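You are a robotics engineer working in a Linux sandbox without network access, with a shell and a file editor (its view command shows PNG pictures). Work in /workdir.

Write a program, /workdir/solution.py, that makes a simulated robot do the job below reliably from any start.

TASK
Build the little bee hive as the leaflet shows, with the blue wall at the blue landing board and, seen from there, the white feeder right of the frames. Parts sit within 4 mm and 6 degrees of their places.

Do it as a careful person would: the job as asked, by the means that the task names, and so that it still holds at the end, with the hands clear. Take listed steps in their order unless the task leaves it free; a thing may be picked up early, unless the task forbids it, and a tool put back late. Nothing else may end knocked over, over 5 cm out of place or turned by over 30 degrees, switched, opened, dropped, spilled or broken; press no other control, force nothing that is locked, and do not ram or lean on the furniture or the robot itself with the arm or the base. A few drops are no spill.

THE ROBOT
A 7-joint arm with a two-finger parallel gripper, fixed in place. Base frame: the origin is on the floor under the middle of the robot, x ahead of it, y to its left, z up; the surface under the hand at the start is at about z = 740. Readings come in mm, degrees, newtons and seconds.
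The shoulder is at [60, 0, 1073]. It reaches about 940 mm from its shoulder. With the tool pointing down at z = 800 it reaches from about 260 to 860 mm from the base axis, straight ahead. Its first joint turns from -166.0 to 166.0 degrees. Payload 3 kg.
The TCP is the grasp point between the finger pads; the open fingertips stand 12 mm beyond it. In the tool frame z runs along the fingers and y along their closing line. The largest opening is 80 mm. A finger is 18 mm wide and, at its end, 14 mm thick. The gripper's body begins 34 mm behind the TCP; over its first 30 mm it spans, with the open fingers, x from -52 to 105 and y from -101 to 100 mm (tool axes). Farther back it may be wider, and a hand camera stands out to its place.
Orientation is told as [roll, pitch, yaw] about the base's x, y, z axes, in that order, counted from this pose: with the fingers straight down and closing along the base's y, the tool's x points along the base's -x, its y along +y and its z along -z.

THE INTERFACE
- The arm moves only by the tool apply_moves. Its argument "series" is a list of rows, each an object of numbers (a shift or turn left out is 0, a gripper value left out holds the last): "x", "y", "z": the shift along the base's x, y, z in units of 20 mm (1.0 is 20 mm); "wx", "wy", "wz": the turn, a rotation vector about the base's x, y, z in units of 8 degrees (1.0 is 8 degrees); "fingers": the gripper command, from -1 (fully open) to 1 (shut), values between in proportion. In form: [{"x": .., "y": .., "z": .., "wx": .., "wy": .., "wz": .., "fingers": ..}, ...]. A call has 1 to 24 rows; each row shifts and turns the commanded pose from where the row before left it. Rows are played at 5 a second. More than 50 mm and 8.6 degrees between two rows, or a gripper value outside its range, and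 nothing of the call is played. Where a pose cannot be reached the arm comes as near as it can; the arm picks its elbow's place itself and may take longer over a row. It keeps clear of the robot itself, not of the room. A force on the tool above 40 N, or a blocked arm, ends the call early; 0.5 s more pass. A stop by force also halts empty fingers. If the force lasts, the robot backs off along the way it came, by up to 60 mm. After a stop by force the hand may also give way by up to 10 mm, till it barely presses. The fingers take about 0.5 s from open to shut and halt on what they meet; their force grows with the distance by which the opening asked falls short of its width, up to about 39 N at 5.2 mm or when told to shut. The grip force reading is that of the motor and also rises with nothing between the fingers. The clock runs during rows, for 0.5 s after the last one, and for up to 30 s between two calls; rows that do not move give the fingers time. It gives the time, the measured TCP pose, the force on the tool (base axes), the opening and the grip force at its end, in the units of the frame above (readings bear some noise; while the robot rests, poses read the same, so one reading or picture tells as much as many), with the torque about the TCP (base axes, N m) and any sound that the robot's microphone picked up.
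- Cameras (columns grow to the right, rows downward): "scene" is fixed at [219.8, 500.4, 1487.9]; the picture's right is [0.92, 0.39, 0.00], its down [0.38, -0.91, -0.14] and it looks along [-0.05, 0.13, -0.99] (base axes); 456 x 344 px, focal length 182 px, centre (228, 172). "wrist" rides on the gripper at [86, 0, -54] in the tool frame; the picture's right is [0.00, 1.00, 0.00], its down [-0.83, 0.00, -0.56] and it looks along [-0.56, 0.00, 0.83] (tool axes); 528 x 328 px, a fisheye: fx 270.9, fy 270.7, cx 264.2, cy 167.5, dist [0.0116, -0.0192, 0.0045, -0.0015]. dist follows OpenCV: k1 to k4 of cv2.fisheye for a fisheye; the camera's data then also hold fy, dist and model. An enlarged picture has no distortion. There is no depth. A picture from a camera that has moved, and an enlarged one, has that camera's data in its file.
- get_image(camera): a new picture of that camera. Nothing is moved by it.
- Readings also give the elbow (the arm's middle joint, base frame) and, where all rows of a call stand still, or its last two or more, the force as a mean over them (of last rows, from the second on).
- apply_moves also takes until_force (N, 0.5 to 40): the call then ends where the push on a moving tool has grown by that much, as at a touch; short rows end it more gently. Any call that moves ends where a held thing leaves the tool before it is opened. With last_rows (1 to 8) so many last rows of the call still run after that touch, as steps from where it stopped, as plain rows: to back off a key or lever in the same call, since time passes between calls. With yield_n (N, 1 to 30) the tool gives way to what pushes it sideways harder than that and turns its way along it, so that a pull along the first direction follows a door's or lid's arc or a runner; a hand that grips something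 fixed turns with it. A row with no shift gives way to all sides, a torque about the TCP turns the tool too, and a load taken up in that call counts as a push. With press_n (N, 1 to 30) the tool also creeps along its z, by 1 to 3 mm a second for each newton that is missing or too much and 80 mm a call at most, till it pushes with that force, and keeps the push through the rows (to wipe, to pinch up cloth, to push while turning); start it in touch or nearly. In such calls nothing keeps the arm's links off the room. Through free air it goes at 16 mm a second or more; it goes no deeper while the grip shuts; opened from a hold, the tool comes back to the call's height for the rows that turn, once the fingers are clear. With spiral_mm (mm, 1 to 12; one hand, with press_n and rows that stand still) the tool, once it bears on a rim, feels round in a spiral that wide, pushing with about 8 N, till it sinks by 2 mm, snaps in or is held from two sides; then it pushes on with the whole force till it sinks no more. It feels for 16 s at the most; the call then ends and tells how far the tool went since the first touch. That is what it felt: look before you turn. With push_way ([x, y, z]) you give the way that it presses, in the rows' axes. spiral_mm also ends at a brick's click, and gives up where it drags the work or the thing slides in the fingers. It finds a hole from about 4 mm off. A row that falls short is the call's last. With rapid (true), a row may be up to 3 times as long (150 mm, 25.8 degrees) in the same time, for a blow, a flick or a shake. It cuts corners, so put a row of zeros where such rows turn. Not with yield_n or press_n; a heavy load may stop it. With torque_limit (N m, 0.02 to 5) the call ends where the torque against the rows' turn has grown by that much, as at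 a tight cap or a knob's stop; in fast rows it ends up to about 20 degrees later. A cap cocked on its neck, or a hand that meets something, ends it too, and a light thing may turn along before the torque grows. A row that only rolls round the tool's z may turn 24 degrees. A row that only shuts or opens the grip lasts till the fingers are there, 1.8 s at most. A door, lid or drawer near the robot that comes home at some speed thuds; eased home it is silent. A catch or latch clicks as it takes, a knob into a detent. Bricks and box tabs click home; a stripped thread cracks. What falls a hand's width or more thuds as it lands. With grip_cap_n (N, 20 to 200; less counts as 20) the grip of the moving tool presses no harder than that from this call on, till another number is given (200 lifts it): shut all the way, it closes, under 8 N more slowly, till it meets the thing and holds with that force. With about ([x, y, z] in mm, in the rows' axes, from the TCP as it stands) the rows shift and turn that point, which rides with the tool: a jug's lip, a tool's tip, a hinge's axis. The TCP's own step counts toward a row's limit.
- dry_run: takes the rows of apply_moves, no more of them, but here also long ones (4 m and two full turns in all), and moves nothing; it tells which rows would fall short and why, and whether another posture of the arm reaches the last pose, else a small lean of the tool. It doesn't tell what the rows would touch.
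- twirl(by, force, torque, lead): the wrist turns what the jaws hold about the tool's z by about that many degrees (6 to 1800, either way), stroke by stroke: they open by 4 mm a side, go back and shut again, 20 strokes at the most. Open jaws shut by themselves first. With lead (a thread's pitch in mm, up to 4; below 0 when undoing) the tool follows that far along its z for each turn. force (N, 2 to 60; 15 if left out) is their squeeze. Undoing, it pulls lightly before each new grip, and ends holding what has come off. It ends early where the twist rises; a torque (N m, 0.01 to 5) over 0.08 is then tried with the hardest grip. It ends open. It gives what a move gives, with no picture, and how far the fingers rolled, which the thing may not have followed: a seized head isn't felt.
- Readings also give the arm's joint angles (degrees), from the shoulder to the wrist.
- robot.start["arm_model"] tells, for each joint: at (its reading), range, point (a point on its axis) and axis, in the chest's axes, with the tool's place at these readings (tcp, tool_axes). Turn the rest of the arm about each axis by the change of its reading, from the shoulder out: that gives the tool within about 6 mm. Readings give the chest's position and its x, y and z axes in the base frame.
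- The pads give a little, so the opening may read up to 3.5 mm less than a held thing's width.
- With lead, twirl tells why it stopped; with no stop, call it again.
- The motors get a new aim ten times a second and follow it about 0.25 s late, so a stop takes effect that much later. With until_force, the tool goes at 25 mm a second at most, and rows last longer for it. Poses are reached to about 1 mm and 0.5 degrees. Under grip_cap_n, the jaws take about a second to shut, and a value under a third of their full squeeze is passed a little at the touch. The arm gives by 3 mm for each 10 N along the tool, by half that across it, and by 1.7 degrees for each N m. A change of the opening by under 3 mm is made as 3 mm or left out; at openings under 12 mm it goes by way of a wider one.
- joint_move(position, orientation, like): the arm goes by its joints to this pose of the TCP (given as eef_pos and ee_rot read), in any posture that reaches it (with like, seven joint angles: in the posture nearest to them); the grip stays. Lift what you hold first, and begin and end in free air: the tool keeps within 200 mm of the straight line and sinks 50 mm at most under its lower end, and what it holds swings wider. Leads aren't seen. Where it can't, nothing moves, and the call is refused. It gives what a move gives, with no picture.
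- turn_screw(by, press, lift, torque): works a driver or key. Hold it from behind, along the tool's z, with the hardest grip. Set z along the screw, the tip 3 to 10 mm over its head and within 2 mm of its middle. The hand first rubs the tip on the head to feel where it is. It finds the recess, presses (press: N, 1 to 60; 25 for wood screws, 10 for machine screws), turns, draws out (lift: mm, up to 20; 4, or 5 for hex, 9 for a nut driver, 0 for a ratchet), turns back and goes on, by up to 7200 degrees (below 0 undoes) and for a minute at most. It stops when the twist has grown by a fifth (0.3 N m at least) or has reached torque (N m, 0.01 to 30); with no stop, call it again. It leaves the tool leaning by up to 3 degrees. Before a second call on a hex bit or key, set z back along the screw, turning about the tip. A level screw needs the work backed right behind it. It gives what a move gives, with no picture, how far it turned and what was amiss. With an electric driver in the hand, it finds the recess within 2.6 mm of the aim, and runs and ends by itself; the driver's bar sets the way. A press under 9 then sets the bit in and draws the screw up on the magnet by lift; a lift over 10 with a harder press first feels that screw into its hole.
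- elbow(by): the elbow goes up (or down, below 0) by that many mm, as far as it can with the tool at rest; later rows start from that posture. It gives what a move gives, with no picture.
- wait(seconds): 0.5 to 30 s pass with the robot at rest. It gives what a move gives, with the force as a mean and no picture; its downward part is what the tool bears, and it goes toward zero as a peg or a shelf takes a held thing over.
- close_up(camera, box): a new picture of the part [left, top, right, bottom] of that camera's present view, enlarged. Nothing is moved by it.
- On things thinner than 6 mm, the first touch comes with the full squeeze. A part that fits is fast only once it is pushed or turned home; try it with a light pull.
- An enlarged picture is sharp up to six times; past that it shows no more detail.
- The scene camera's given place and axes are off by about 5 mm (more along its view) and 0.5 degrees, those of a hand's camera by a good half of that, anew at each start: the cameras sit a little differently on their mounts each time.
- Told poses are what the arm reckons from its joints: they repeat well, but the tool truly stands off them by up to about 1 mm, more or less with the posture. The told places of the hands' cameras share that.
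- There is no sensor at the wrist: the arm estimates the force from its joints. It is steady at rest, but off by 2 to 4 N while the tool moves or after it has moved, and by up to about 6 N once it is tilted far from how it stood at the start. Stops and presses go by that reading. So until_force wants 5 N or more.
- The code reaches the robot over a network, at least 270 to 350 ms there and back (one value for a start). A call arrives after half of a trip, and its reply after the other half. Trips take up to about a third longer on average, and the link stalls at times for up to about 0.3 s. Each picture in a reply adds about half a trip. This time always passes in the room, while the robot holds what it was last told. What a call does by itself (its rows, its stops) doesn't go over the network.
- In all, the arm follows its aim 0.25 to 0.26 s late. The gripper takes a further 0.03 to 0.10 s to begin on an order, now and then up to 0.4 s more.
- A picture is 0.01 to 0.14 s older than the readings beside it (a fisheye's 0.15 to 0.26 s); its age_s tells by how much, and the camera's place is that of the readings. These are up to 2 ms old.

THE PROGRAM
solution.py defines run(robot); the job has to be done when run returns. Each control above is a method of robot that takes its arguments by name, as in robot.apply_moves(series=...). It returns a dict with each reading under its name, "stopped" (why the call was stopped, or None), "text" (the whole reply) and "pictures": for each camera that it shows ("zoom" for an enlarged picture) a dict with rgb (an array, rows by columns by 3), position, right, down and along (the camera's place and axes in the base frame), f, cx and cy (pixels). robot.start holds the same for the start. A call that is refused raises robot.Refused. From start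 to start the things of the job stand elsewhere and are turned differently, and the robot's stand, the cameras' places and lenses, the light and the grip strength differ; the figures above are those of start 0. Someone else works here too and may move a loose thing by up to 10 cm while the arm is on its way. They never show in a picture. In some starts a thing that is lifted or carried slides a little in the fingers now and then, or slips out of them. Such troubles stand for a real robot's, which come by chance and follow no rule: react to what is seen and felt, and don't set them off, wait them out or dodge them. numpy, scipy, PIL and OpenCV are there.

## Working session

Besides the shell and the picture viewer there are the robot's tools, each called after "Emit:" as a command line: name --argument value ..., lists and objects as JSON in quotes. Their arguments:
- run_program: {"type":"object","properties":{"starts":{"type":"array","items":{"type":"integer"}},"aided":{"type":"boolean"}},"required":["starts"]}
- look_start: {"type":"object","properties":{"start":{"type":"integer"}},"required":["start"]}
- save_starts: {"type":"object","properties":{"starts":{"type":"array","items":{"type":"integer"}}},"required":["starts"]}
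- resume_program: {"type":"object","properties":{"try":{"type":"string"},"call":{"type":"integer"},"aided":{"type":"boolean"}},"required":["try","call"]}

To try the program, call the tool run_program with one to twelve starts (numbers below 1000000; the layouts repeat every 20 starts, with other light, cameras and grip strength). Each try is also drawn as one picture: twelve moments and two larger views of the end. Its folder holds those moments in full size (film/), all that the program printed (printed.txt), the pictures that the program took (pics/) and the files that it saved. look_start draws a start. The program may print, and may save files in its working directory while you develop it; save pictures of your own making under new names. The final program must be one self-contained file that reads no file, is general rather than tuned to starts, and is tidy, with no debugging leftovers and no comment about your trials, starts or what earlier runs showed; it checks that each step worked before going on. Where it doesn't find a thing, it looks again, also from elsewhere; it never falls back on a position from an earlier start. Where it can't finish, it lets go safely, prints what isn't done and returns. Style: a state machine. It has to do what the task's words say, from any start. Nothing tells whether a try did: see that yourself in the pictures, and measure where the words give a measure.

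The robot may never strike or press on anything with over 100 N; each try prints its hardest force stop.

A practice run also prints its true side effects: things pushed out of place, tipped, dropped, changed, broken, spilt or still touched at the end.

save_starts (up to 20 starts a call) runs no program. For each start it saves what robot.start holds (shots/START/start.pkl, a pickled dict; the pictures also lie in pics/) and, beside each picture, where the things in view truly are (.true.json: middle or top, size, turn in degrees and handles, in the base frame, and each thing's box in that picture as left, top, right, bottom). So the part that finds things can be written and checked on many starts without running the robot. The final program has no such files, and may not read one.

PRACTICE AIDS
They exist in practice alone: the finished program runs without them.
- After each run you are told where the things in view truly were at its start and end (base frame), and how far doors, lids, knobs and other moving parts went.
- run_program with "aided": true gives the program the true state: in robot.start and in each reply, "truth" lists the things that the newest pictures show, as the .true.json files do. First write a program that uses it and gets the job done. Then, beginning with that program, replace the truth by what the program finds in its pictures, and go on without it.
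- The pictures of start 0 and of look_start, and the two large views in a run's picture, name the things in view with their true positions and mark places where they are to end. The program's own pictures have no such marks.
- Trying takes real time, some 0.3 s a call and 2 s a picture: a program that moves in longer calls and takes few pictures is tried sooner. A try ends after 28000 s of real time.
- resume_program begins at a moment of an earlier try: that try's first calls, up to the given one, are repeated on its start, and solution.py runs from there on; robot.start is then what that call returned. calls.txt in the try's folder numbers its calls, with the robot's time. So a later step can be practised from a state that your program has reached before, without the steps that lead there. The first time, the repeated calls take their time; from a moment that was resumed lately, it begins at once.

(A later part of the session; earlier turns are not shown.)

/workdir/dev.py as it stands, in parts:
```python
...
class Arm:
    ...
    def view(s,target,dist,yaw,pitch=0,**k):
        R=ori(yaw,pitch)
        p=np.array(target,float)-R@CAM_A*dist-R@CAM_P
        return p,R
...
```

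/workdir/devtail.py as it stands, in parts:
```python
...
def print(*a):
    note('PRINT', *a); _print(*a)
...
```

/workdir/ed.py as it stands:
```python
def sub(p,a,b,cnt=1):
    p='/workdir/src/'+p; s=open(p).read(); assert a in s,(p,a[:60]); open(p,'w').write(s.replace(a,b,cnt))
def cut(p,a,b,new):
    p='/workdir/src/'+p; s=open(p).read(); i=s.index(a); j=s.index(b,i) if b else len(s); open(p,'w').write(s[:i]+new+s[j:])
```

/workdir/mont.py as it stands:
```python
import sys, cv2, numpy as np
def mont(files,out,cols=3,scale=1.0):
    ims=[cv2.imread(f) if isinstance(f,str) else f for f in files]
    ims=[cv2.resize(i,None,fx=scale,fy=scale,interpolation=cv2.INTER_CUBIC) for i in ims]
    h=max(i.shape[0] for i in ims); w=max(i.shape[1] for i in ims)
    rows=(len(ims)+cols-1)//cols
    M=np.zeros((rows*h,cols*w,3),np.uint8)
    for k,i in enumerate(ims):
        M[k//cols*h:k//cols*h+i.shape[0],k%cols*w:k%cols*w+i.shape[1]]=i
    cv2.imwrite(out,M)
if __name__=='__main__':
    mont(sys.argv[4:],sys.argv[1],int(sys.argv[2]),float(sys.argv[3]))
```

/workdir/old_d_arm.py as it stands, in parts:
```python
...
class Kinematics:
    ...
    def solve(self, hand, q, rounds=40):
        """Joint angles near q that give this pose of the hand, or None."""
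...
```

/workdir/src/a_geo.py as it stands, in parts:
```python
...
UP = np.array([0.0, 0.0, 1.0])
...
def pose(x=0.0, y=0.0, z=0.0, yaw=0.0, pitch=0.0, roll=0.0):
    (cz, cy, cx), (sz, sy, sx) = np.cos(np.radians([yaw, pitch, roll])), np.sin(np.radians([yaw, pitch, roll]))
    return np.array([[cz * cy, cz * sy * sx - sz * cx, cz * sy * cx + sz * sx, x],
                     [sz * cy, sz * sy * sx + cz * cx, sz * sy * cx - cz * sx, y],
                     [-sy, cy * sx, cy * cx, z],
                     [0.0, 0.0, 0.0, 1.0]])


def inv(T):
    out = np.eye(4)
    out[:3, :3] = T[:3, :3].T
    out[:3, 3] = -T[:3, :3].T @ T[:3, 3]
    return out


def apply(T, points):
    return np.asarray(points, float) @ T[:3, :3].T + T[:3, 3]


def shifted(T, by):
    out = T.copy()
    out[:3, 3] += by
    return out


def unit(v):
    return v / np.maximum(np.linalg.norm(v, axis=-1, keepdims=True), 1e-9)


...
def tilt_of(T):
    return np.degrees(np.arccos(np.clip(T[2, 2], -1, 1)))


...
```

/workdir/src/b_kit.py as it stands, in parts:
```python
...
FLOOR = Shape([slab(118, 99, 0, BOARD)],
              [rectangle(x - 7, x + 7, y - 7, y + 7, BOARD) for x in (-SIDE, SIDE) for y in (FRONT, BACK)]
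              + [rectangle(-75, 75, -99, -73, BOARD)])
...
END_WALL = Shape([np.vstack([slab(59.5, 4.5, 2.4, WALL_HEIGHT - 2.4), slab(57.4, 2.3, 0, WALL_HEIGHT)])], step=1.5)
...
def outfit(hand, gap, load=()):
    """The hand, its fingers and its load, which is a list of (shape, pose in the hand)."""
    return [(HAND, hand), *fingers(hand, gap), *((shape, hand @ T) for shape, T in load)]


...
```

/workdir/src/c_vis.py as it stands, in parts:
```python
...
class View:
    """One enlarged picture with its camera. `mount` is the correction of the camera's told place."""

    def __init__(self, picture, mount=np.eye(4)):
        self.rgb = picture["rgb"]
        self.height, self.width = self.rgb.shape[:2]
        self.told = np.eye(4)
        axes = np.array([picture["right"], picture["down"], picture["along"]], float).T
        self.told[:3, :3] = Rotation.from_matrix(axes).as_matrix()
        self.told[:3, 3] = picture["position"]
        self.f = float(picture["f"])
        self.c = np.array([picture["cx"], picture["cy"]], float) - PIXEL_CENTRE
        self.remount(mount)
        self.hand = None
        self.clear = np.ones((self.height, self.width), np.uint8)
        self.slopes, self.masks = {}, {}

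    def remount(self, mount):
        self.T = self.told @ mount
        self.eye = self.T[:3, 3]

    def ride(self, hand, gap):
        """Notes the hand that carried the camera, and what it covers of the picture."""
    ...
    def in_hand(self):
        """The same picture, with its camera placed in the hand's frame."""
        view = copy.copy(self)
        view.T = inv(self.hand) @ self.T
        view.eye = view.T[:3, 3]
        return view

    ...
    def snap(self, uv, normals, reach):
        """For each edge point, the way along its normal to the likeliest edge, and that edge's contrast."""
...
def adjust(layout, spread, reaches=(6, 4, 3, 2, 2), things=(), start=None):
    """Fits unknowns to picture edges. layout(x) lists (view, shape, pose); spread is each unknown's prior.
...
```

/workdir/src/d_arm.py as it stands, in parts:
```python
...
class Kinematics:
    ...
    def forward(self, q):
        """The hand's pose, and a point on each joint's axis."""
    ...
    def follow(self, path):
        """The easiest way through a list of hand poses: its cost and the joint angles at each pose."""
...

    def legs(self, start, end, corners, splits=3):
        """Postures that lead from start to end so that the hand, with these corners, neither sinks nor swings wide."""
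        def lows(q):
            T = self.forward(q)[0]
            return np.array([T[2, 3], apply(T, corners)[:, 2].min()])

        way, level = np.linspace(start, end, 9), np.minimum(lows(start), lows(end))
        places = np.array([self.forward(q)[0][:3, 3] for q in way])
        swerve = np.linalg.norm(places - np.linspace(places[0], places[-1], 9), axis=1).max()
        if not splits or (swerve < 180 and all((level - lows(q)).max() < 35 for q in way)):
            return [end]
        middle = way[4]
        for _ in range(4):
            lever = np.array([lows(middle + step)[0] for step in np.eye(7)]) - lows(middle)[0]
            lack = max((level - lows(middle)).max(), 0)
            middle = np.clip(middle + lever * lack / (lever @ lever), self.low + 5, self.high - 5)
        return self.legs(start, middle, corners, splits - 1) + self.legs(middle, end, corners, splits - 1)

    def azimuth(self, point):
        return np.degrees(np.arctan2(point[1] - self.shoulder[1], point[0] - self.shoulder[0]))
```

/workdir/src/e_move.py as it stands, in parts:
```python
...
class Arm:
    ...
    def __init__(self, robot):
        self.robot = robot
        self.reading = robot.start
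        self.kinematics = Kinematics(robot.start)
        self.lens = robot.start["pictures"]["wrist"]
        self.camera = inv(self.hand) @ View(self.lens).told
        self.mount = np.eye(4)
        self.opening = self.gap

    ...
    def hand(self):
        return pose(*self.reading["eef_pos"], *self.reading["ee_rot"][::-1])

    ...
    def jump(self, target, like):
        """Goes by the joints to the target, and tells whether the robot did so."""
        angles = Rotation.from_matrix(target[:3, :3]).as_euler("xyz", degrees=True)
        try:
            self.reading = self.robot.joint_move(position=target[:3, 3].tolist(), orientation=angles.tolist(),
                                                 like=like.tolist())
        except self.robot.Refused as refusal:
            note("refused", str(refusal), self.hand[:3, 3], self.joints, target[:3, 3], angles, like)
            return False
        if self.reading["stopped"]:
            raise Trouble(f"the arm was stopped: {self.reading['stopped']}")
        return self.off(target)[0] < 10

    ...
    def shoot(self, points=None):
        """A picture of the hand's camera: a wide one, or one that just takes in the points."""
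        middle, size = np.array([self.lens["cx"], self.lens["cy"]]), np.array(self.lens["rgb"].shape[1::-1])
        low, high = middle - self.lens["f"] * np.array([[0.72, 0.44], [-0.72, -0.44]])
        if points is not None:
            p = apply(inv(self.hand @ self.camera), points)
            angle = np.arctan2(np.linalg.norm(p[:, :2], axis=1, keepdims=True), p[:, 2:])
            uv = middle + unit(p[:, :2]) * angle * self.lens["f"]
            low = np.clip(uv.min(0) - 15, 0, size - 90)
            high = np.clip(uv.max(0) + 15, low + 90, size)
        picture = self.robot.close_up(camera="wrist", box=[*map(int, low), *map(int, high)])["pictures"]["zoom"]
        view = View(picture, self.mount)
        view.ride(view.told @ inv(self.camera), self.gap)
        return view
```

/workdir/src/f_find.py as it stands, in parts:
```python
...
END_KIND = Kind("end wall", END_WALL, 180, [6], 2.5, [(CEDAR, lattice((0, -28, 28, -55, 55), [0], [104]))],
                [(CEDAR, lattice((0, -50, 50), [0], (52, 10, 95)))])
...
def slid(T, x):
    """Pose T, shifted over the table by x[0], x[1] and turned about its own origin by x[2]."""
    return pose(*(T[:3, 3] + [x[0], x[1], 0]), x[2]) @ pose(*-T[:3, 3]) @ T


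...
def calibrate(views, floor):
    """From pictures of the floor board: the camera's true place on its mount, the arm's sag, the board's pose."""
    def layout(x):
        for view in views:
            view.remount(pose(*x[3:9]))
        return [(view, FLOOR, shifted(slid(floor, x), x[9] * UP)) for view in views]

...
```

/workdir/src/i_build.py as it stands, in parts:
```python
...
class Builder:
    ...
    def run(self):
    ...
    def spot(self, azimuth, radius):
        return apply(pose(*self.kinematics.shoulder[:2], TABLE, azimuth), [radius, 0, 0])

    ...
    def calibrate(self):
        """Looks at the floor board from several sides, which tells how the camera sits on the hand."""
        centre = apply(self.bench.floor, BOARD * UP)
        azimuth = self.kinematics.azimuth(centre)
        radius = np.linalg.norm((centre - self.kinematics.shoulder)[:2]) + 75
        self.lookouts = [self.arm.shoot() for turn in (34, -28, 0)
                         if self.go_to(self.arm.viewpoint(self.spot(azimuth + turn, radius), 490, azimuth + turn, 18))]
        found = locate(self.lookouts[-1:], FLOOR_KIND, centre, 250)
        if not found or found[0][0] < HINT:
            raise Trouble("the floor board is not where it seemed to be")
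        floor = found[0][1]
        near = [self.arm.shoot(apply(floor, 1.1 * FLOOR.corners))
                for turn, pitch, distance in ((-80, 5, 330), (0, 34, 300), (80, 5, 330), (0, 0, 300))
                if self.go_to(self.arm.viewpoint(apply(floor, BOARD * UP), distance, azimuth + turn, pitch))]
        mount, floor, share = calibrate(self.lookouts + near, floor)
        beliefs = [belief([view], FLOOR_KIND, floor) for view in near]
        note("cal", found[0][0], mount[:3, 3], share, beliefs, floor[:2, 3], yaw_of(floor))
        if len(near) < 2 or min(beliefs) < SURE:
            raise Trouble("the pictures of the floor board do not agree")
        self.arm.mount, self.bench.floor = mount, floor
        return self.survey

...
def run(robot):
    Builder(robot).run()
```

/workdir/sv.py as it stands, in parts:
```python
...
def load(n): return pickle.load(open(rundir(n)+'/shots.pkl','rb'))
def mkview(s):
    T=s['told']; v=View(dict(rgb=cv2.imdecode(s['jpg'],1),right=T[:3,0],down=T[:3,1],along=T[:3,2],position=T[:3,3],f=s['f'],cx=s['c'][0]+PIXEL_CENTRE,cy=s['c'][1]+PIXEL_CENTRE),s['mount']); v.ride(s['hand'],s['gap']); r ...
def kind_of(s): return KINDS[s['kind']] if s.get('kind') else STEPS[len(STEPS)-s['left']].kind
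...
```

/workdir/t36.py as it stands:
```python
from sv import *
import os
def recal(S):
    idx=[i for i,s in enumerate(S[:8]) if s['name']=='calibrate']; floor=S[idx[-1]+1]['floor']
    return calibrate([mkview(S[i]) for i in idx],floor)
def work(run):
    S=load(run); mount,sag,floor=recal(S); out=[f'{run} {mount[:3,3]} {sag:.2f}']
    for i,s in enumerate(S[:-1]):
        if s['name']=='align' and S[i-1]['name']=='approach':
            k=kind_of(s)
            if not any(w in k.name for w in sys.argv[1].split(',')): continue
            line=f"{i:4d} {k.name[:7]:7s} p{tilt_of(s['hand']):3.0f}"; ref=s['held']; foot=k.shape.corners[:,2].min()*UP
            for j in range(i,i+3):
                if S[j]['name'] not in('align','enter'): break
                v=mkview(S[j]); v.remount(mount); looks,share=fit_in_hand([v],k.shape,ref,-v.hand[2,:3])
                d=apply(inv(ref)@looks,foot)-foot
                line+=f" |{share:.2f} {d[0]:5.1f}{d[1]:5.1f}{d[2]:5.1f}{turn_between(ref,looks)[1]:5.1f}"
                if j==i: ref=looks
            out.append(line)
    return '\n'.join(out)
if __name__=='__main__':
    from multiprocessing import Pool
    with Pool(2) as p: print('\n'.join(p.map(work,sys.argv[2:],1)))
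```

```bash
cd /workdir && sed -n 290,560p src/i_build.py; cat mk.sh devtail.py ed.py rs.py snap.py nt.sh
```

```text
    def holding(self):
        return abs(self.arm.gap - self.plan.pick.grip.width) < 5

    def check_hold(self):
        if self.held is not None and not self.holding():
            raise Trouble("it slipped out of the fingers")

    def lift(self):
        self.arm.follow([shifted(self.arm.hand, 20 * UP)], 7.0)
        self.arm.follow(self.plan.pick.route.path[1:], 25.0)
        self.check_hold()
        return self.carry

    def carry(self):
        arm, route = self.arm, self.plan.place.route
        self.part.T = arm.hand @ self.held
        if not (self.travel(route.path[-1], route.joints) and arm.can_follow(route.path[-2::-1])):
            self.part.banned.append(self.plan.pick.grip)
            raise Trouble("the arm cannot reach its place")
        arm.follow([route.path[-2]])
        return self.align

    def sight_held(self, views):
        """Fits the held part to the pictures. A slide counts only if it is more than the camera's error."""
        shape = self.part.kind.shape
        self.check_hold()
        looks, share = fit_in_hand(views, shape, self.looks, -views[-1].hand[2, :3])
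        foot = shape.corners[:, 2].min() * UP
        shift = apply(inv(self.held) @ looks, foot) - foot
        turn = np.linalg.norm(turn_between(self.held, looks))
        note("held", share, shift, turn)
        if share > 0.5 and (np.linalg.norm(shift[:2]) > 4.5 or turn * shape.radius > 210):
            self.held = shifted(looks, [0, self.held[1, 3] - looks[1, 3], 0])
        elif share > 0.5 and abs(shift[2]) > 3.5:
            self.held = self.held @ pose(z=shift[2])
        change, self.looks = separation(shape, self.looks, looks), looks if share > 0.5 else self.looks
        self.part.T = views[-1].hand @ self.held
        return change

    def sight_hive(self, views):
        """Fits the hive to the pictures, as far as they show it, and tells how far it has moved."""
        bench, before = self.bench, self.bench.floor
        if not bench.shows_hive(views):
            return 0.0
        for span in (0, 125):
            floor, rating = bench.sight_hive(views, span)
            note("hive", span, rating, (inv(before) @ floor)[:2, 3], yaw_of(inv(before) @ floor))
            way = separation(FLOOR, before, floor)
            if rating > (THERE if way < 4 else SURE):
                bench.floor = floor
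                return way
        raise Trouble("the hive is not where it was")

    def align(self):
        """Brings the part to just before its goal, by what the camera sees of both."""
        arm, step, building = self.arm, self.step, self.plan.purpose == BUILD
        views = [arm.shoot()]
        self.sight_held(views)
        if building and self.sight_hive(views) > 10:
            return self.reroute
        hand = self.goal @ inv(self.held)
        if self.sideways:
            back = shifted(hand, -50 * self.goal[:3, :3] @ step.way + 12 * UP)
            arm.follow([shifted(back, 60 * UP), back], 20.0)
            return self.push_in
        arm.follow([shifted(hand, (step.depth + 22) * UP)], 20.0)
        views.append(arm.shoot())
        self.sight_held(views)
        if building and self.sight_hive(views[1:]) > 10:
            return self.reroute
        return self.enter

    def reroute(self):
        """Plans the way anew, as the hive has been moved."""
        print("The hive has moved.")
        planner = self.bench.planner(self.kinematics, self.part)
        place = planner.place(self.step, self.plan.pick.grip.width, self.held, self.seats)
        if not place:
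            raise Trouble("its place is out of reach with this grip")
        self.plan = self.plan._replace(place=place)
        self.rise(planner.skyline + 55)
        return self.carry

    def push_in(self):
        """Slides the block over the floor board into the entrance."""
        arm, step, seat = self.arm, self.step, self.goal
        hop = HOPS[self.misses % 3]
        hand, way = shifted(seat @ inv(self.held), seat[:3, :2] @ hop), seat[:3, :3] @ step.way
        before = shifted(hand, -(step.depth + 6) * way)
        arm.follow([shifted(before, 8 * UP)], 20.0)
        arm.settle(shifted(before, 8 * UP))
        arm.glide(shifted(before, -4 * UP), 1.0, until_force=5)
        level = (arm.hand[2, 3] - hand[2, 3] + 1.0) * UP
        arm.settle(shifted(before, level))
        arm.glide(shifted(hand, level + 2.5 * way), 1.5, until_force=7)
        short = (hand[:3, 3] - arm.hand[:3, 3]) @ way
        note("pushed", level[2], short, arm.reading["stopped"], arm.reading["ft_force"])
        self.check_hold()
        if short < 3.5:
            return self.release
        self.misses += 1
        arm.follow([shifted(before, level + 6 * UP)], 7.0)
        if self.misses % 3 == 0:
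            arm.follow(self.plan.place.route.path[1:-1])
            raise Trouble("it does not go in")
        return self.push_in

    def stray(self):
        """How far a held post's peg is seen beside the place that it is taken to have, at the same height."""
        if self.part.kind is not POST_KIND:
            return np.zeros(3)
        hand = self.arm.hand
        eye = (hand @ self.arm.camera @ self.arm.mount)[:3, 3]
        taken, seen = (apply(hand @ T, [0, 0, -15]) - eye for T in (self.held, self.looks))
        note("stray", seen * taken[2] / seen[2] - taken)
        return np.clip(seen * taken[2] / seen[2] - taken, -3, 3)

    def enter(self):
        """Feels the part into the mouth of its seat, after each miss a little to another side."""
        arm, step, goal, drop = self.arm, self.step, self.goal, self.plan.place.drop
        hop = HOPS[self.misses % len(HOPS)] if self.plan.purpose == BUILD or self.misses % 2 else (0, 0)
        self.aim = shifted(goal @ inv(self.held), goal[:3, :2] @ hop + drop * UP - self.stray())
        depth = step.depth - drop
        arm.settle(shifted(self.aim, (depth + 20) * UP))
        stopped = depth > 12 and arm.glide(shifted(self.aim, (depth - 9) * UP), 2.5, until_force=7)
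        note("entry", hop, stopped, arm.hand[2, 3] - self.aim[2, 3], arm.reading["ft_force"], arm.reading["torque"])
        stopped = stopped and arm.hand[2, 3] - self.aim[2, 3] > depth - 2
        self.check_hold()
        swung = step.kind in WALLS and self.plan.purpose == BUILD and self.sight_held([arm.shoot()]) > 5
        if not stopped and not swung:
            return self.lower
        self.misses += 1
        arm.follow([shifted(self.aim, (depth + 30) * UP)], 7.0)
        if swung or self.misses % 5 == 0:
            raise Trouble("it does not go in")
        return self.align

    def lower(self):
        """Lowers the part till it bears on its seat."""
        arm, aim = self.arm, self.aim
        arm.glide(shifted(aim, 4 * UP), 4.0, until_force=12)
        note("slide", arm.reading["stopped"], arm.hand[2, 3] - aim[2, 3], arm.reading["ft_force"], arm.reading["torque"])
        stopped = arm.glide(shifted(aim, -(0 if self.plan.place.drop else 12) * UP), 1.0, until_force=7)
        note("seat", stopped, arm.hand[2, 3] - aim[2, 3], arm.reading["ft_force"], arm.reading["torque"])
        self.check_hold()
        if self.plan.purpose == BUILD and arm.hand[2, 3] - aim[2, 3] > max(self.step.depth / 2, 14):
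            self.misses += 1
            arm.follow([shifted(aim, (self.step.depth + 30) * UP)], 10.0)
            raise Trouble("it does not go home")
        return self.release

    def release(self):
        arm, width, path = self.arm, self.plan.pick.grip.width, self.plan.place.route.path
        planner = self.bench.planner(self.kinematics, self.part)
        arm.open_to(planner.opening(arm.hand, width, (20, 14, 9, 6), 0.7) or width + 3.5)
        self.part.T, self.held = self.goal, None
        arm.follow([shifted(arm.hand, path[1][:3, 3] - path[0][:3, 3])], 12.0)
        arm.follow([shifted(arm.hand, (path[-2][2, 3] - arm.hand[2, 3]) * UP)])
        arm.open_to(80)
        return self.verify if self.plan.purpose == BUILD else self.choose

    # ---- checking it

    def seated(self, T):
        """The seat in which a part at pose T sits, or None."""
        kind = self.step.kind
        for seat in self.seats:
            D = inv(seat) @ T
            turn = np.linalg.norm(turn_between(seat, T)) if kind.period else tilt_of(D)
            if np.linalg.norm(apply(D, kind.shape.centre) - kind.shape.centre) < 3.2 and turn < 4.5:
                return seat
        return None

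    def verify(self):
        """Checks in a picture that the part sits in its seat."""
        bench, part = self.bench, self.part
        views = [self.arm.shoot()]
        self.sight_hive(views)
        part.T = self.goal
        T = refine(views, part.kind, part.T, bench.things(part), lift=1.5)
        rating = belief(views, part.kind, T, bench.things(part))
        note("verify", bench.shows_hive(views), rating, (inv(part.T) @ T)[:3, 3], yaw_of(inv(part.T) @ T))
        if bench.shows_hive(views) and rating > SURE and self.seated(T) is not None:
            return self.advance
        return self.search

    def advance(self):
        bench, part = self.bench, self.part
        bench.loose.remove(part)
        bench.add(part.kind.shape, inv(bench.floor) @ part.T)
        self.part, self.troubles, self.misses = None, 0, 0
        self.todo.pop(0)
        return self.choose if self.todo else self.finish

    # ---- when things go wrong

    def recover(self):
        bench = self.bench
        if bench.ground is None:
            return self.find_floor if self.troubles < PATIENCE else self.give_up
        if self.held is not None and self.holding():
            return self.put_back
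        if self.held is not None:
            self.part.T, self.held = self.arm.hand @ self.held, None
            note("dropped from", self.part.T[:3, 3], "rest", self.origin[:3, 3])
        self.rise(bench.skyline(self.part) + 55)
        return self.search if self.part else self.choose

    def put_back(self):
        """Takes the held part back to where it came from, to be taken anew."""
        self.plan = Plan(SET_DOWN, self.plan.pick, Place(0, self.origin, 0, self.plan.pick.route))
        self.rise(self.bench.skyline(self.part) + 55)
        return self.carry

    def search(self):
        """Looks from several sides for the part, which may lie anyhow, and at what stands around it."""
        bench, part = self.bench, self.part
        last = np.r_[apply(part.T, part.kind.shape.centre)[:2], TABLE + 60]
        self.arm.open_to(80)
        for place, radius in [(last, 170), (last, 300), *((place + 40 * UP, 220) for place in self.places())]:
            views = self.pictures(place, 4, radius)
            rating, T = bench.seek(views, part, place, radius + 40)
            note("seek", rating, *([] if T is None else [T[:3, 3], yaw_of(T), tilt_of(T)]))
            if rating > SURE:
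                break
        else:
            bench.loose.remove(part)
            self.part = None
            raise Trouble("it is not to be seen")
        part.T = T
        self.sight_hive(views)
        seat = self.seated(T)
        if seat is not None:
            part.T = seat
            return self.advance
        part.fallen = True
        bench.review(views, part)
        self.troubles += 0.5
        return self.choose

    # ---- ends

    def finish(self):
        self.rise(self.bench.skyline() + 80)
        print("The hive is built.")

    def give_up(self):
        """Sets down what is held, clears the hand and tells what is left to do."""
        if self.held is not None:
            self.arm.glide(shifted(self.arm.hand, -300 * UP), 5.0, until_force=8)
        self.arm.open_to(self.arm.gap + 12)
        self.held = None
        self.rise(self.bench.skyline() + 80)
        print("Not done:", ", ".join(step.kind.name for step in self.todo))


def run(robot):
    Builder(robot).run()
#!/bin/bash
cd /workdir; cat src/*.py devtail.py > solution.py; python -c "import solution" && wc -l solution.py


# ---- development wrapper
import pickle, time, traceback, os
NOTES, SHOTS, SNAPS = ['0 STATE start'], [], []
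RESUME = None
def _fmt(w):
    if isinstance(w, (str, bool, np.bool_)) or w is None: return str(w)
    try: return np.array2string(np.round(np.array(w, float), 2), separator=',', suppress_small=True, max_line_width=300).replace(' ', '')
    except Exception: return str(w)
def _dump():
    open('notes.txt', 'w').write('\n'.join(NOTES) + '\n'); pickle.dump(SHOTS, open('shots.pkl', 'wb')); pickle.dump(SNAPS, open('snaps.pkl', 'wb'))
def note(*what):
    B = BUILDER
    NOTES.append(f"{B.arm.reading['t']:.0f} " + ' '.join(_fmt(w) for w in what))
    if what[:2] == ('STATE', 'choose'):
        SNAPS.append(dict(t=B.arm.reading['t'], start=START, left=len(B.todo), floor=B.bench.floor, mount=B.arm.mount, opening=B.arm.opening,
                          loose=[(p.kind.name, p.T) for p in B.bench.loose], built=[T for _, T in B.bench.built],
                          homes=[(k.name, T) for k, T in B.bench.homes], ground=B.bench.ground.solids))
_shoot = Arm.shoot
def _shoot2(self, points=None):
    v = _shoot(self, points); B = BUILDER
    SHOTS.append(dict(jpg=cv2.imencode('.png', v.rgb)[1], told=v.told, f=v.f, c=v.c, hand=v.hand, gap=self.gap, mount=self.mount, note=len(NOTES),
                      name=[n for n in NOTES if 'STATE' in n][-1].split()[-1], left=len(B.todo), floor=B.bench.floor, held=B.held, kind=B.part and B.part.kind.name,
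                      part=None if B.part is None else B.part.T, loose=[(p.kind.name, p.T) for p in B.bench.loose], built=[T for _, T in B.bench.built]))
    NOTES.append(f'   shot {len(SHOTS)-1}')
    return v
Arm.shoot = _shoot2
_print = print
def print(*a):
    note('PRINT', *a); _print(*a)
def run(robot):
    global BUILDER, START
    t = time.process_time(); now = robot.start
    if RESUME:
        import base64, zlib
        s = pickle.loads(zlib.decompress(base64.b64decode(RESUME)))
        class Proxy:
            start = s['start']
            def __getattr__(self, n): return getattr(robot, n)
        B = BUILDER = Builder(Proxy()); START = s['start']
        if 'eef_pos' not in now: now = robot.wait(seconds=0.5)
        B.arm.reading, B.arm.mount, B.arm.opening, B.bench.floor = now, s['mount'], s['opening'], s['floor']
        for T in s['built'][1:]: B.bench.add(B.todo.pop(0).kind.shape, T)
        kinds = {k.name: k for k in KIT}
        B.bench.loose = [Part(kinds[n], T) for n, T in s['loose']]
        B.bench.homes = [(kinds[n], T) for n, T in s.get('homes', s['loose'])]; B.bench.racks = racks(B.bench.homes); B.bench.ground = Shape(s['ground'], step=500)
        B.find_floor = B.choose
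        if 'experiment' in globals(): B.run = lambda: experiment(B)
    else:
        START = {k: v for k, v in now.items() if k != 'pictures'}; START['pictures'] = {'wrist': dict(now['pictures']['wrist'])}
        START['pictures']['wrist']['rgb'] = np.zeros_like(now['pictures']['wrist']['rgb'])
        BUILDER = Builder(robot)
    try: BUILDER.run()
    except Exception: _print(traceback.format_exc()[-1500:])
    _print(f"t={BUILDER.arm.reading['t']:.0f} cpu={time.process_time()-t:.0f} shots={len(SHOTS)}")
    _dump()
def sub(p,a,b,cnt=1):
    p='/workdir/src/'+p; s=open(p).read(); assert a in s,(p,a[:60]); open(p,'w').write(s.replace(a,b,cnt))
def cut(p,a,b,new):
    p='/workdir/src/'+p; s=open(p).read(); i=s.index(a); j=s.index(b,i) if b else len(s); open(p,'w').write(s[:i]+new+s[j:])
# rs.py RUN left [nth] -> builds solution.py for a resume from the snapshot with so many steps left; prints the call number
import sys,glob,pickle,base64,zlib,re,subprocess
d=sorted(glob.glob(f'/workdir/runs/{sys.argv[1]}*'))[0]
S=[s for s in pickle.load(open(d+'/snaps.pkl','rb')) if s['left']==int(sys.argv[2])]; s=S[int(sys.argv[3]) if len(sys.argv)>3 else 0]
subprocess.run(['./mk.sh'])
src=open('solution.py').read().replace('RESUME = None','RESUME = '+repr(base64.b64encode(zlib.compress(pickle.dumps(s))).decode()))
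open('solution.py','w').write(src)
print(d,s['t'])
L=open(d+'/calls.txt').read().splitlines()
for l in L:
    m=re.findall(r'[\d.]+',l)
    if len(m)>1 and abs(float(m[1])-s['t'])<6: print(l[:100])
from sv import *
def snap(run,left,nth=0):
    s=[s for s in pickle.load(open(rundir(run)+'/snaps.pkl','rb')) if s['left']==left][nth]
    class R: start=s['start']; Refused=KeyError
    B=Builder(R()); B.arm.mount,B.arm.opening,B.bench.floor=s['mount'],s['opening'],s['floor']
    for T in s['built'][1:]: B.bench.add(B.todo.pop(0).kind.shape,T)
    B.bench.loose=[Part(KINDS[n],T) for n,T in s['loose']]
    B.bench.homes=[(KINDS[n],T) for n,T in s.get('homes',s['loose'])]; B.bench.racks=racks(B.bench.homes); B.bench.ground=Shape(s['ground'],step=500)
    return B
#!/bin/bash
# nt.sh run n  -> last n notes
grep -v "STATE\|hint" /workdir/runs/$1*/notes.txt | tr '\n' '~' | sed 's/~   shot \([0-9]*\)/ #\1/g' | tr '~' '\n' | tail -${2:-20} | head -${3:-1000} | cut -c1-150
```

```bash
cd /workdir && cat sv.py tools.py t37.py | head -120; ./nt.sh 018*44 2000 | grep -n -B1 -A3 "leg\|refused" | head -60; ls runs | tail -30
```

```text
from tools import *
KINDS={k.name:k for k in KIT}; STEPS=leaflet_steps()
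def rundir(n): return sorted(glob.glob(f'/workdir/runs/{n}*'))[0]
def load(n): return pickle.load(open(rundir(n)+'/shots.pkl','rb'))
def mkview(s):
    T=s['told']; v=View(dict(rgb=cv2.imdecode(s['jpg'],1),right=T[:3,0],down=T[:3,1],along=T[:3,2],position=T[:3,3],f=s['f'],cx=s['c'][0]+PIXEL_CENTRE,cy=s['c'][1]+PIXEL_CENTRE),s['mount']); v.ride(s['hand'],s['gap']); return v
def kind_of(s): return KINDS[s['kind']] if s.get('kind') else STEPS[len(STEPS)-s['left']].kind
def hive_of(s): return [(sh,s['floor']@T) for sh,T in zip([FLOOR]+[t.kind.shape for t in STEPS],s['built'])]
def show(s,i='',over=True,k=1):
    v=mkview(s); items=[]
    if over and s['floor'] is not None:
        items=hive_of(s)
        if s['held'] is not None: items.append((kind_of(s).shape,v.hand@s['held']))
        elif s['part'] is not None: items.append((kind_of(s).shape,s['part']))
    im=draw(v,items,items,k); cv2.putText(im,f"{i} {s['name']} {kind_of(s).name}",(4,14),0,0.5,(0,255,255),1); return im
if __name__=='__main__':
    S=load(sys.argv[1]); idx=eval(sys.argv[2]); cols=int(sys.argv[3]); sc=float(sys.argv[4]); over=len(sys.argv)<6
    mont([show(S[i],i,over) for i in idx if i<len(S)],'pics/m.png',cols,sc)
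import pickle,glob,json,sys
for f in sorted(glob.glob('/workdir/src/[a-i]_*.py')): exec(compile(open(f).read(),f,'exec'))
from mont import mont
def draw(view,items,things=(),k=1,col=(0,255,255),im=None):
    if im is None: im=cv2.resize(np.ascontiguousarray(view.rgb[:,:,::-1]),None,fx=k,fy=k,interpolation=cv2.INTER_CUBIC)
    for shape,T in items:
        i,uv,n=view.edges(shape,T,things,most=3000)
        for p in (uv+0.5)*k-0.5: cv2.circle(im,(int(p[0]*16),int(p[1]*16)),10,col,-1,cv2.LINE_AA,4)
    return im
def ortho(view,T,x0,x1,y0,y1,res):
    X,Y=np.meshgrid(np.arange(x0,x1,res),np.arange(y1,y0,-res))
    uv=view.project(apply(T,np.dstack([X,Y,0*X])))
    return cv2.remap(np.ascontiguousarray(view.rgb[:,:,::-1]),uv.astype(np.float32),None,cv2.INTER_CUBIC)
def grid(im,x0,x1,y0,y1,res,st=10):
    for x in np.arange(np.ceil(x0/st)*st,x1,st):
        u=int(round((x-x0)/res)); cv2.line(im,(u,0),(u,6),(0,255,255)); cv2.putText(im,str(int(x)),(u-8,18),0,0.35,(0,255,255))
        for y in np.arange(np.ceil(y0/st)*st,y1,st): cv2.circle(im,(u,int(round((y1-y)/res))),1,(255,255,0),-1)
    for y in np.arange(np.ceil(y0/st)*st,y1,st):
        v=int(round((y1-y)/res)); cv2.line(im,(0,v),(6,v),(0,255,255)); cv2.putText(im,str(int(y)),(8,v+4),0,0.35,(0,255,255))
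    return im
def mount(x):
    M=np.eye(4); M[:3,:3]=Rotation.from_rotvec(x[3:6],degrees=True).as_matrix(); M[:3,3]=x[:3]; return M
np.set_printoptions(suppress=True,precision=2,linewidth=200)
def og(v,T,x0,x1,y0,y1,res,st=10,label=''):
    im=grid(ortho(v,T,x0,x1,y0,y1,res),x0,x1,y0,y1,res,st); cv2.putText(im,label,(40,im.shape[0]-8),0,0.5,(255,255,255)); return im
def tri(obs):
    A=np.zeros((3,3));b=np.zeros(3)
    for v,uv in obs:
        d=unit(v.T[:3,:3]@np.r_[(np.array(uv)-v.c)/v.f,1]); Pm=np.eye(3)-np.outer(d,d); A+=Pm; b+=Pm@v.eye
    return np.linalg.solve(A,b)
from sv import *
from t36 import recal
def stages(views,shape,held,down):
    def fit(T):
        x, share, _ = adjust(lambda x: [(view, shape, pose(*x) @ T) for view in views],[2, 0.7, 2, 0.3, 1.5, 0.3], (6, 4, 3, 2, 2))
        return pose(*x) @ T, share
    views, down = [view.in_hand() for view in views], unit(down * [1, 0, 1])
    out=[fit(held)]; centred = shifted(held, [0, out[0][0][1, 3] - held[1, 3], 0])
    for step, ways, turns in ((0.5, (-4, 5, 4), 2), (1.0, (-6, 25, 8), 14)):
        shifts = step * lattice(range(*ways[:2]), range(-ways[2], ways[2] + 1), [0])[:, :2]
        poses = [pose(pitch=k * step * min(60 / shape.radius, 2)) @ centred for k in range(-turns, turns + 1)]
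        starts = sweep(views, shape, poses, shifts @ [down, np.cross(down, [0, 1, 0])], step, keep=6)
        out.append(max(map(fit, starts), key=lambda f: f[1]))
    return out
def work(run):
    S=load(run); mount,sag,floor=recal(S); out=[]; rng=np.random.default_rng(1)
    for i,s in enumerate(S[:-1]):
        if s['name']=='align' and S[i-1]['name']=='approach':
            k=kind_of(s)
            if not any(w in k.name for w in sys.argv[1].split(',')): continue
            V=[mkview(S[j]) for j in (i,i+1)]; [v.remount(mount) for v in V]; down=-V[0].hand[2,:3]
            line=f"{run[-2:]}{i:4d} p{tilt_of(s['hand']):3.0f}"; ref=s['held']
            for off in (np.eye(4),pose(*(-down*rng.uniform(4,14))*[1,0,1],pitch=rng.uniform(-4,4)),pose(pitch=rng.choice([-4,4]))):
                line+=' | '+' '.join(f'{sh:.2f}/{separation(k.shape,ref,T):4.1f}' for T,sh in stages(V,k.shape,off@ref,down))
            out.append(line)
    return '\n'.join(out)
if __name__=='__main__':
    from multiprocessing import Pool
    with Pool(2) as p: print('\n'.join(p.map(work,sys.argv[2:],1)))
7-60 examined end wall 0.77 [330.02,-120.33,746.] 89.92 #13
8:71 refused it found no way there; nothing moved [264.1,-108.7,1047.8] [-26.5,-45.,-1.4,159.2,-0.7,85.7,1.] [288.32,-22.47,1044.6] [0.,4.,-93.13] [-51.
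9-74 examined end wall 0.78 [283.89,-120.35,746.] 89.64 #15 #16
10-99 examined feeder 0.81 [552.84,-204.34,841.4] 0.03
11-99 examined frame 0.8 [552.58,-157.49,841.4] -0. #17 #18
--
133-578 plan entrance block slide 2.47 2.22 [0.,-6.,26.] 15. 0.
134:578 leg [8.06,0.45,-82.39,131.64,27.31,61.32,-63.95]
135:584 leg [40.19,35.74,-97.1,139.27,48.31,60.11,-25.48] #71
136-590 there 0.89 [-0.06,-0.07,-0.] -0.03 #72
137-593 there 0.89 [0.33,-0.05,-0.] 0.04
138-602 gap False 11.5 [0.8,0.41] [1.8,0.6,3.2]
139-610 plan entrance block build 3.26 1.13 [0.,-16.5,18.] 30. 0.
140:612 leg [42.88,62.41,-110.86,157.06,28.64,103.97,-86.28]
141:614 leg [24.77,36.57,-100.82,167.22,-16.4,112.99,-79.86]
142:614 refused it found no way there; nothing moved [118.9,-179.1,977.4] [42.7,62.9,-110.8,157.,28.8,104.2,-86.8] [-27.86,-68.1,1043.62] [107.57,49.72,35
143:614 leg [6.65,23.08,-71.14,154.61,-51.66,120.63,-73.44]
144:614 refused it found no way there; nothing moved [118.9,-179.1,977.4] [42.7,62.9,-110.8,157.,28.8,104.2,-86.8] [-21.03,-241.81,1088.87] [135.38,39.14,
145:614 leg [-2.4,-3.98,-48.5,144.37,-63.02,95.55,-70.22] #73
146-623 there 0.9 [0.25,0.51,-0.] -0.18 #74
147-625 there 0.9 [-0.04,0.22,-0.] -0.05
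148-635 gap False 55.5 [0.5,0.47] [2.6,0.4,2.3] #75
008_start33
008_start34
008_start35
008_start36
008_start37
008_start39
009_start18
010_start18
010_start3
010_start7
011_start0
011_start10
011_start13
011_start2
011_start3
011_start5
012_start0
012_start12
012_start6
013_start0
014_start21
014_start23
014_start25
014_start32
015_start21
016_start21
017_start21
018_start41
018_start43
018_start44
```

```bash
cd /workdir && cat > e1.py <<'EOF'
from ed import *
# sag
sub('c_vis.py','''    """One enlarged picture with its camera. `mount` is the correction of the camera's told place."""

    def __init__(self, picture, mount=np.eye(4)):''','''    """One enlarged picture with its camera, whose told place is corrected by its mount and by the arm's sag."""

    def __init__(self, picture, mount=np.eye(4), sag=0.0):''')
sub('c_vis.py','''        self.remount(mount)
''','''        self.remount(mount, sag)
''')
sub('c_vis.py','''    def remount(self, mount):
        self.T = self.told @ mount
''','''    def remount(self, mount, sag):
        self.T = shifted(self.told @ mount, -sag * UP)
''')
sub('f_find.py','''            view.remount(pose(*x[3:9]))
        return [(view, FLOOR, shifted(slid(floor, x), x[9] * UP)) for view in views]''','''            view.remount(pose(*x[3:9]), x[9])
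        return [(view, FLOOR, slid(floor, x)) for view in views]''')
sub('e_move.py','''        self.camera = inv(self.hand) @ View(self.lens).told
        self.mount = np.eye(4)
''','''        self.mount, self.sag = np.eye(4), 0.0
        self.camera = inv(self.hand) @ View(self.lens).told
''')
sub('e_move.py','''        return pose(*self.reading["eef_pos"], *self.reading["ee_rot"][::-1])''','''        return shifted(pose(*self.reading["eef_pos"], *self.reading["ee_rot"][::-1]), -self.sag * UP)''')
sub('e_move.py','''position=target[:3, 3].tolist(), orientation=angles.tolist(),
                                                 like=like.tolist())''','''position=(target[:3, 3] + self.sag * UP).tolist(),
                                                 orientation=angles.tolist(), like=like.tolist())''')
sub('e_move.py','''        view = View(picture, self.mount)
        view.ride(view.told @ inv(self.camera), self.gap)''','''        view = View(picture, self.mount, self.sag)
        view.ride(view.T @ inv(self.camera @ self.mount), self.gap)''')
sub('i_build.py','mount, floor, share = calibrate(','mount, sag, floor = calibrate(')
sub('i_build.py','mount[:3, 3], share, beliefs','mount[:3, 3], sag, beliefs')
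sub('i_build.py','self.arm.mount, self.bench.floor = mount, floor','self.arm.mount, self.arm.sag, self.bench.floor = mount, sag, floor')
# legs
cut('d_arm.py','    def legs(','    def azimuth','''    def legs(self, start, end, corners, splits=3):
        """Postures that lead from start to end so that the hand, with these corners, neither sinks nor swings wide."""
        def place(q):
            return self.forward(q)[0][:3, 3]

        def lows(q):
            T = self.forward(q)[0]
            return np.array([T[2, 3], apply(T, corners)[:, 2].min()])

        way, level = np.linspace(start, end, 9), np.minimum(lows(start), lows(end))
        places = np.array([place(q) for q in way])
        radii = np.linalg.norm(places[:, :2], axis=1)
        swerve = np.linalg.norm(places - np.linspace(places[0], places[-1], 9), axis=1).max()
        if not splits or (swerve < 180 and radii.min() > min(radii[0], radii[-1], 340) - 40
                          and all((level - lows(q)).max() < 35 for q in way)):
            return [end]
        middle = way[4]
        aim = unit(unit(places[0, :2]) + unit(places[-1, :2])) * np.clip((radii[0] + radii[-1]) / 2, 400, 600)
        for _ in range(10):
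            here = place(middle)
            lever = np.array([place(middle + step) - here for step in np.eye(7)]).T
            lack = np.r_[aim - here[:2], (level - lows(middle)).max() + 10]
            step = lever.T @ np.linalg.solve(lever @ lever.T + np.eye(3), lack)
            middle = np.clip(middle + step * min(1, 15 / (np.abs(step).max() + 1e-9)), self.low + 5, self.high - 5)
        return self.legs(start, middle, corners, splits - 1) + self.legs(middle, end, corners, splits - 1)

''')
EOF
python e1.py
sed -i "s/v=View(dict(rgb=cv2.imdecode(s\['jpg'\],1),right=T\[:3,0\],down=T\[:3,1\],along=T\[:3,2\],position=T\[:3,3\],f=s\['f'\],cx=s\['c'\]\[0\]+PIXEL_CENTRE,cy=s\['c'\]\[1\]+PIXEL_CENTRE),s\['mount'\])/v=View(dict(rgb=cv2.imdecode(s['jpg'],1),right=T[:3,0],down=T[:3,1],along=T[:3,2],position=T[:3,3],f=s['f'],cx=s['c'][0]+PIXEL_CENTRE,cy=s['c'][1]+PIXEL_CENTRE),s['mount'],s.get('sag',0.0))/" sv.py
sed -i "s/mount=self.mount, note/mount=self.mount, sag=self.sag, note/; s/mount=B.arm.mount, opening/mount=B.arm.mount, sag=B.arm.sag, opening/; s/        for T in s\['built'\]\[1:\]: B.bench.add/        B.arm.sag = s.get('sag', 0.0)\n&/" devtail.py
cat > t38.py <<'EOF'
from snap import *
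B=snap('018_start44',10); K=B.kinematics; rng=np.random.default_rng(0)
corners=np.vstack([apply(T,s.corners) for s,T in outfit(np.eye(4),80)])
Q=[]
while len(Q)<200:
    az=rng.uniform(-60,70); p=B.spot(az,rng.uniform(320,680))+rng.uniform(200,330)*UP
    c,q=K.follow([pose(*p,rng.uniform(-180,180),rng.choice([0,0,15,-15,30,45]))])
    if c<4: Q.append(q[0])
out=[]
for a,b in zip(Q[:-1],Q[1:]):
    L=[a]+K.legs(a,b,corners); w=np.vstack([np.linspace(u,v,12) for u,v in zip(L,L[1:])]); T=[K.forward(q)[0] for q in w]
    lo=np.array([apply(t,corners)[:,2].min() for t in T]); r=np.array([np.linalg.norm(t[:2,3]) for t in T]); tl=np.array([tilt_of(t) for t in T])
    out.append((len(L)-1,min(lo[0],lo[-1])-lo.min(),r.min(),tl.max(),np.abs(a-b).max()))
out=np.array(out); print(np.bincount(out[:,0].astype(int))); print(np.percentile(out,[0,1,5,50,90,95,99,100],axis=0))
EOF
python t38.py; cat t36.py | head -30
```

```text
[  0 159  31   5   2   2]
[[  1.     0.   366.49   0.08  14.85]
 [  1.     0.   372.01   0.16  28.12]
 [  1.     0.   385.7    3.    35.73]
 [  1.     0.   500.06  30.    96.  ]
 [  2.    13.05 600.    45.   196.  ]
 [  2.    20.93 627.75  45.58 224.4 ]
 [  4.02  30.62 675.7   50.95 264.16]
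 [  5.    31.94 699.81  56.82 294.  ]]
from sv import *
import os
def recal(S):
    idx=[i for i,s in enumerate(S[:8]) if s['name']=='calibrate']; floor=S[idx[-1]+1]['floor']
    return calibrate([mkview(S[i]) for i in idx],floor)
def work(run):
    S=load(run); mount,sag,floor=recal(S); out=[f'{run} {mount[:3,3]} {sag:.2f}']
    for i,s in enumerate(S[:-1]):
        if s['name']=='align' and S[i-1]['name']=='approach':
            k=kind_of(s)
            if not any(w in k.name for w in sys.argv[1].split(',')): continue
            line=f"{i:4d} {k.name[:7]:7s} p{tilt_of(s['hand']):3.0f}"; ref=s['held']; foot=k.shape.corners[:,2].min()*UP
            for j in range(i,i+3):
                if S[j]['name'] not in('align','enter'): break
                v=mkview(S[j]); v.remount(mount); looks,share=fit_in_hand([v],k.shape,ref,-v.hand[2,:3])
                d=apply(inv(ref)@looks,foot)-foot
                line+=f" |{share:.2f} {d[0]:5.1f}{d[1]:5.1f}{d[2]:5.1f}{turn_between(ref,looks)[1]:5.1f}"
                if j==i: ref=looks
            out.append(line)
    return '\n'.join(out)
if __name__=='__main__':
    from multiprocessing import Pool
    with Pool(2) as p: print('\n'.join(p.map(work,sys.argv[2:],1)))
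```

```bash
cd /workdir && export OMP_NUM_THREADS=1 && sed -i 's/v.remount(mount)/v.remount(mount,sag)/' t36.py t37.py && cat > t39.py <<'EOF'
from sv import *
from t36 import recal
def work(run):
    S=load(run); mount,sag,floor=recal(S); out=[]
    for i,s in enumerate(S[:-2]):
        if s['name']=='align' and S[i-1]['name']=='approach' and kind_of(s) is END_KIND:
            line=f"{run[-2:]}{i:4d} p{tilt_of(s['hand']):3.0f} x{inv(s['held'])[0,3]:4.0f}"; ref=s['held']
            for j in range(i,i+3):
                if S[j]['name'] not in('align','enter'): break
                v=mkview(S[j]); v.remount(mount,sag); v.hand=v.T@inv(inv(S[j]['hand'])@v.told@mount); v=v.in_hand()
                x,share,err=adjust(lambda x: [(v, END_WALL, pose(*x) @ ref)],[2, 0.7, 2, 0.3, 1.5, 0.3], (6, 4, 3, 2, 2))
                T=pose(*x)@ref; d=apply(inv(ref)@T,[0,0,0]); line+=f" |{share:.2f} {d[0]:5.1f}{d[1]:5.1f}{d[2]:5.1f}{x[4]:5.1f}"
            out.append(line)
    return '\n'.join(out)
from multiprocessing import Pool
with Pool(2) as p: print('\n'.join(p.map(work,sys.argv[1:],1)))
EOF
python t39.py 012_start0 012_start12 012_start6 014_start21 014_start23 014_start25 014_start32 018_start41 018_start43 018_start44 011_start10 011_start13 011_start2 011_start3 011_start5 2>&1 | grep -v '^$'
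```

```text
21  55 p 40 x -30 |0.85  -0.4 -0.2  0.5  0.1 |0.88  -0.2 -0.3  0.2  0.1 |0.83  -0.8 -0.3  0.7 -0.1
21  61 p 40 x -30 |0.81  -0.4 -0.2 -0.1  0.1 |0.80  -0.4 -0.2 -0.3  0.1 |0.91  -0.2 -0.2 -0.0  0.4
25  75 p  0 x   0 |0.62  -2.5 -0.7 -1.7  1.8 |0.61  -0.8 -0.5 -0.9  0.8 |0.76   0.6 -0.5 -0.3 -0.0
25  81 p 15 x  -0 |0.67   0.3 -0.5  2.4 -0.2 |0.71   0.5 -0.5  3.3 -0.4 |0.76   0.8 -0.5  1.5 -0.4
32  66 p  0 x   0 |0.77  -0.1  0.1  0.2 -0.2 |0.75  -0.3  0.1  0.1 -0.1 |0.90  -0.0  0.1  0.3 -0.3
32  72 p  0 x   0 |0.89   0.0  0.1 -0.0 -0.4 |0.89  -0.0  0.1 -0.1 -0.4 |0.87   0.4  0.1  0.2 -0.6
41  87 p 40 x -30 |0.60  -1.8 -0.7  2.7  0.8 |0.58  -1.6 -0.7  2.1  0.6 |0.61  -2.0 -0.7  2.0  0.3
43  57 p 30 x  -0 |0.80   0.6 -0.3  1.6  0.5 |0.83   0.9 -0.4  2.2  0.8 |0.79   0.5 -0.2  0.1  0.3
43  63 p 40 x -30 |0.88  -0.4 -0.2 -0.2  0.1 |0.84  -0.2 -0.2 -0.4  0.2 |0.83  -0.7 -0.2 -0.3  0.1
44  55 p 30 x  -0 |0.87   0.5  0.6  1.0  0.6 |0.80   0.8  0.6  0.7  0.8 |0.87   0.0  0.6  1.7  0.4
44  61 p 30 x  -0 |0.75   0.6  0.6 -0.4  0.6 |0.79   0.5  0.6 -0.4  0.5 |0.75   0.6  0.6 -0.4  0.6
```

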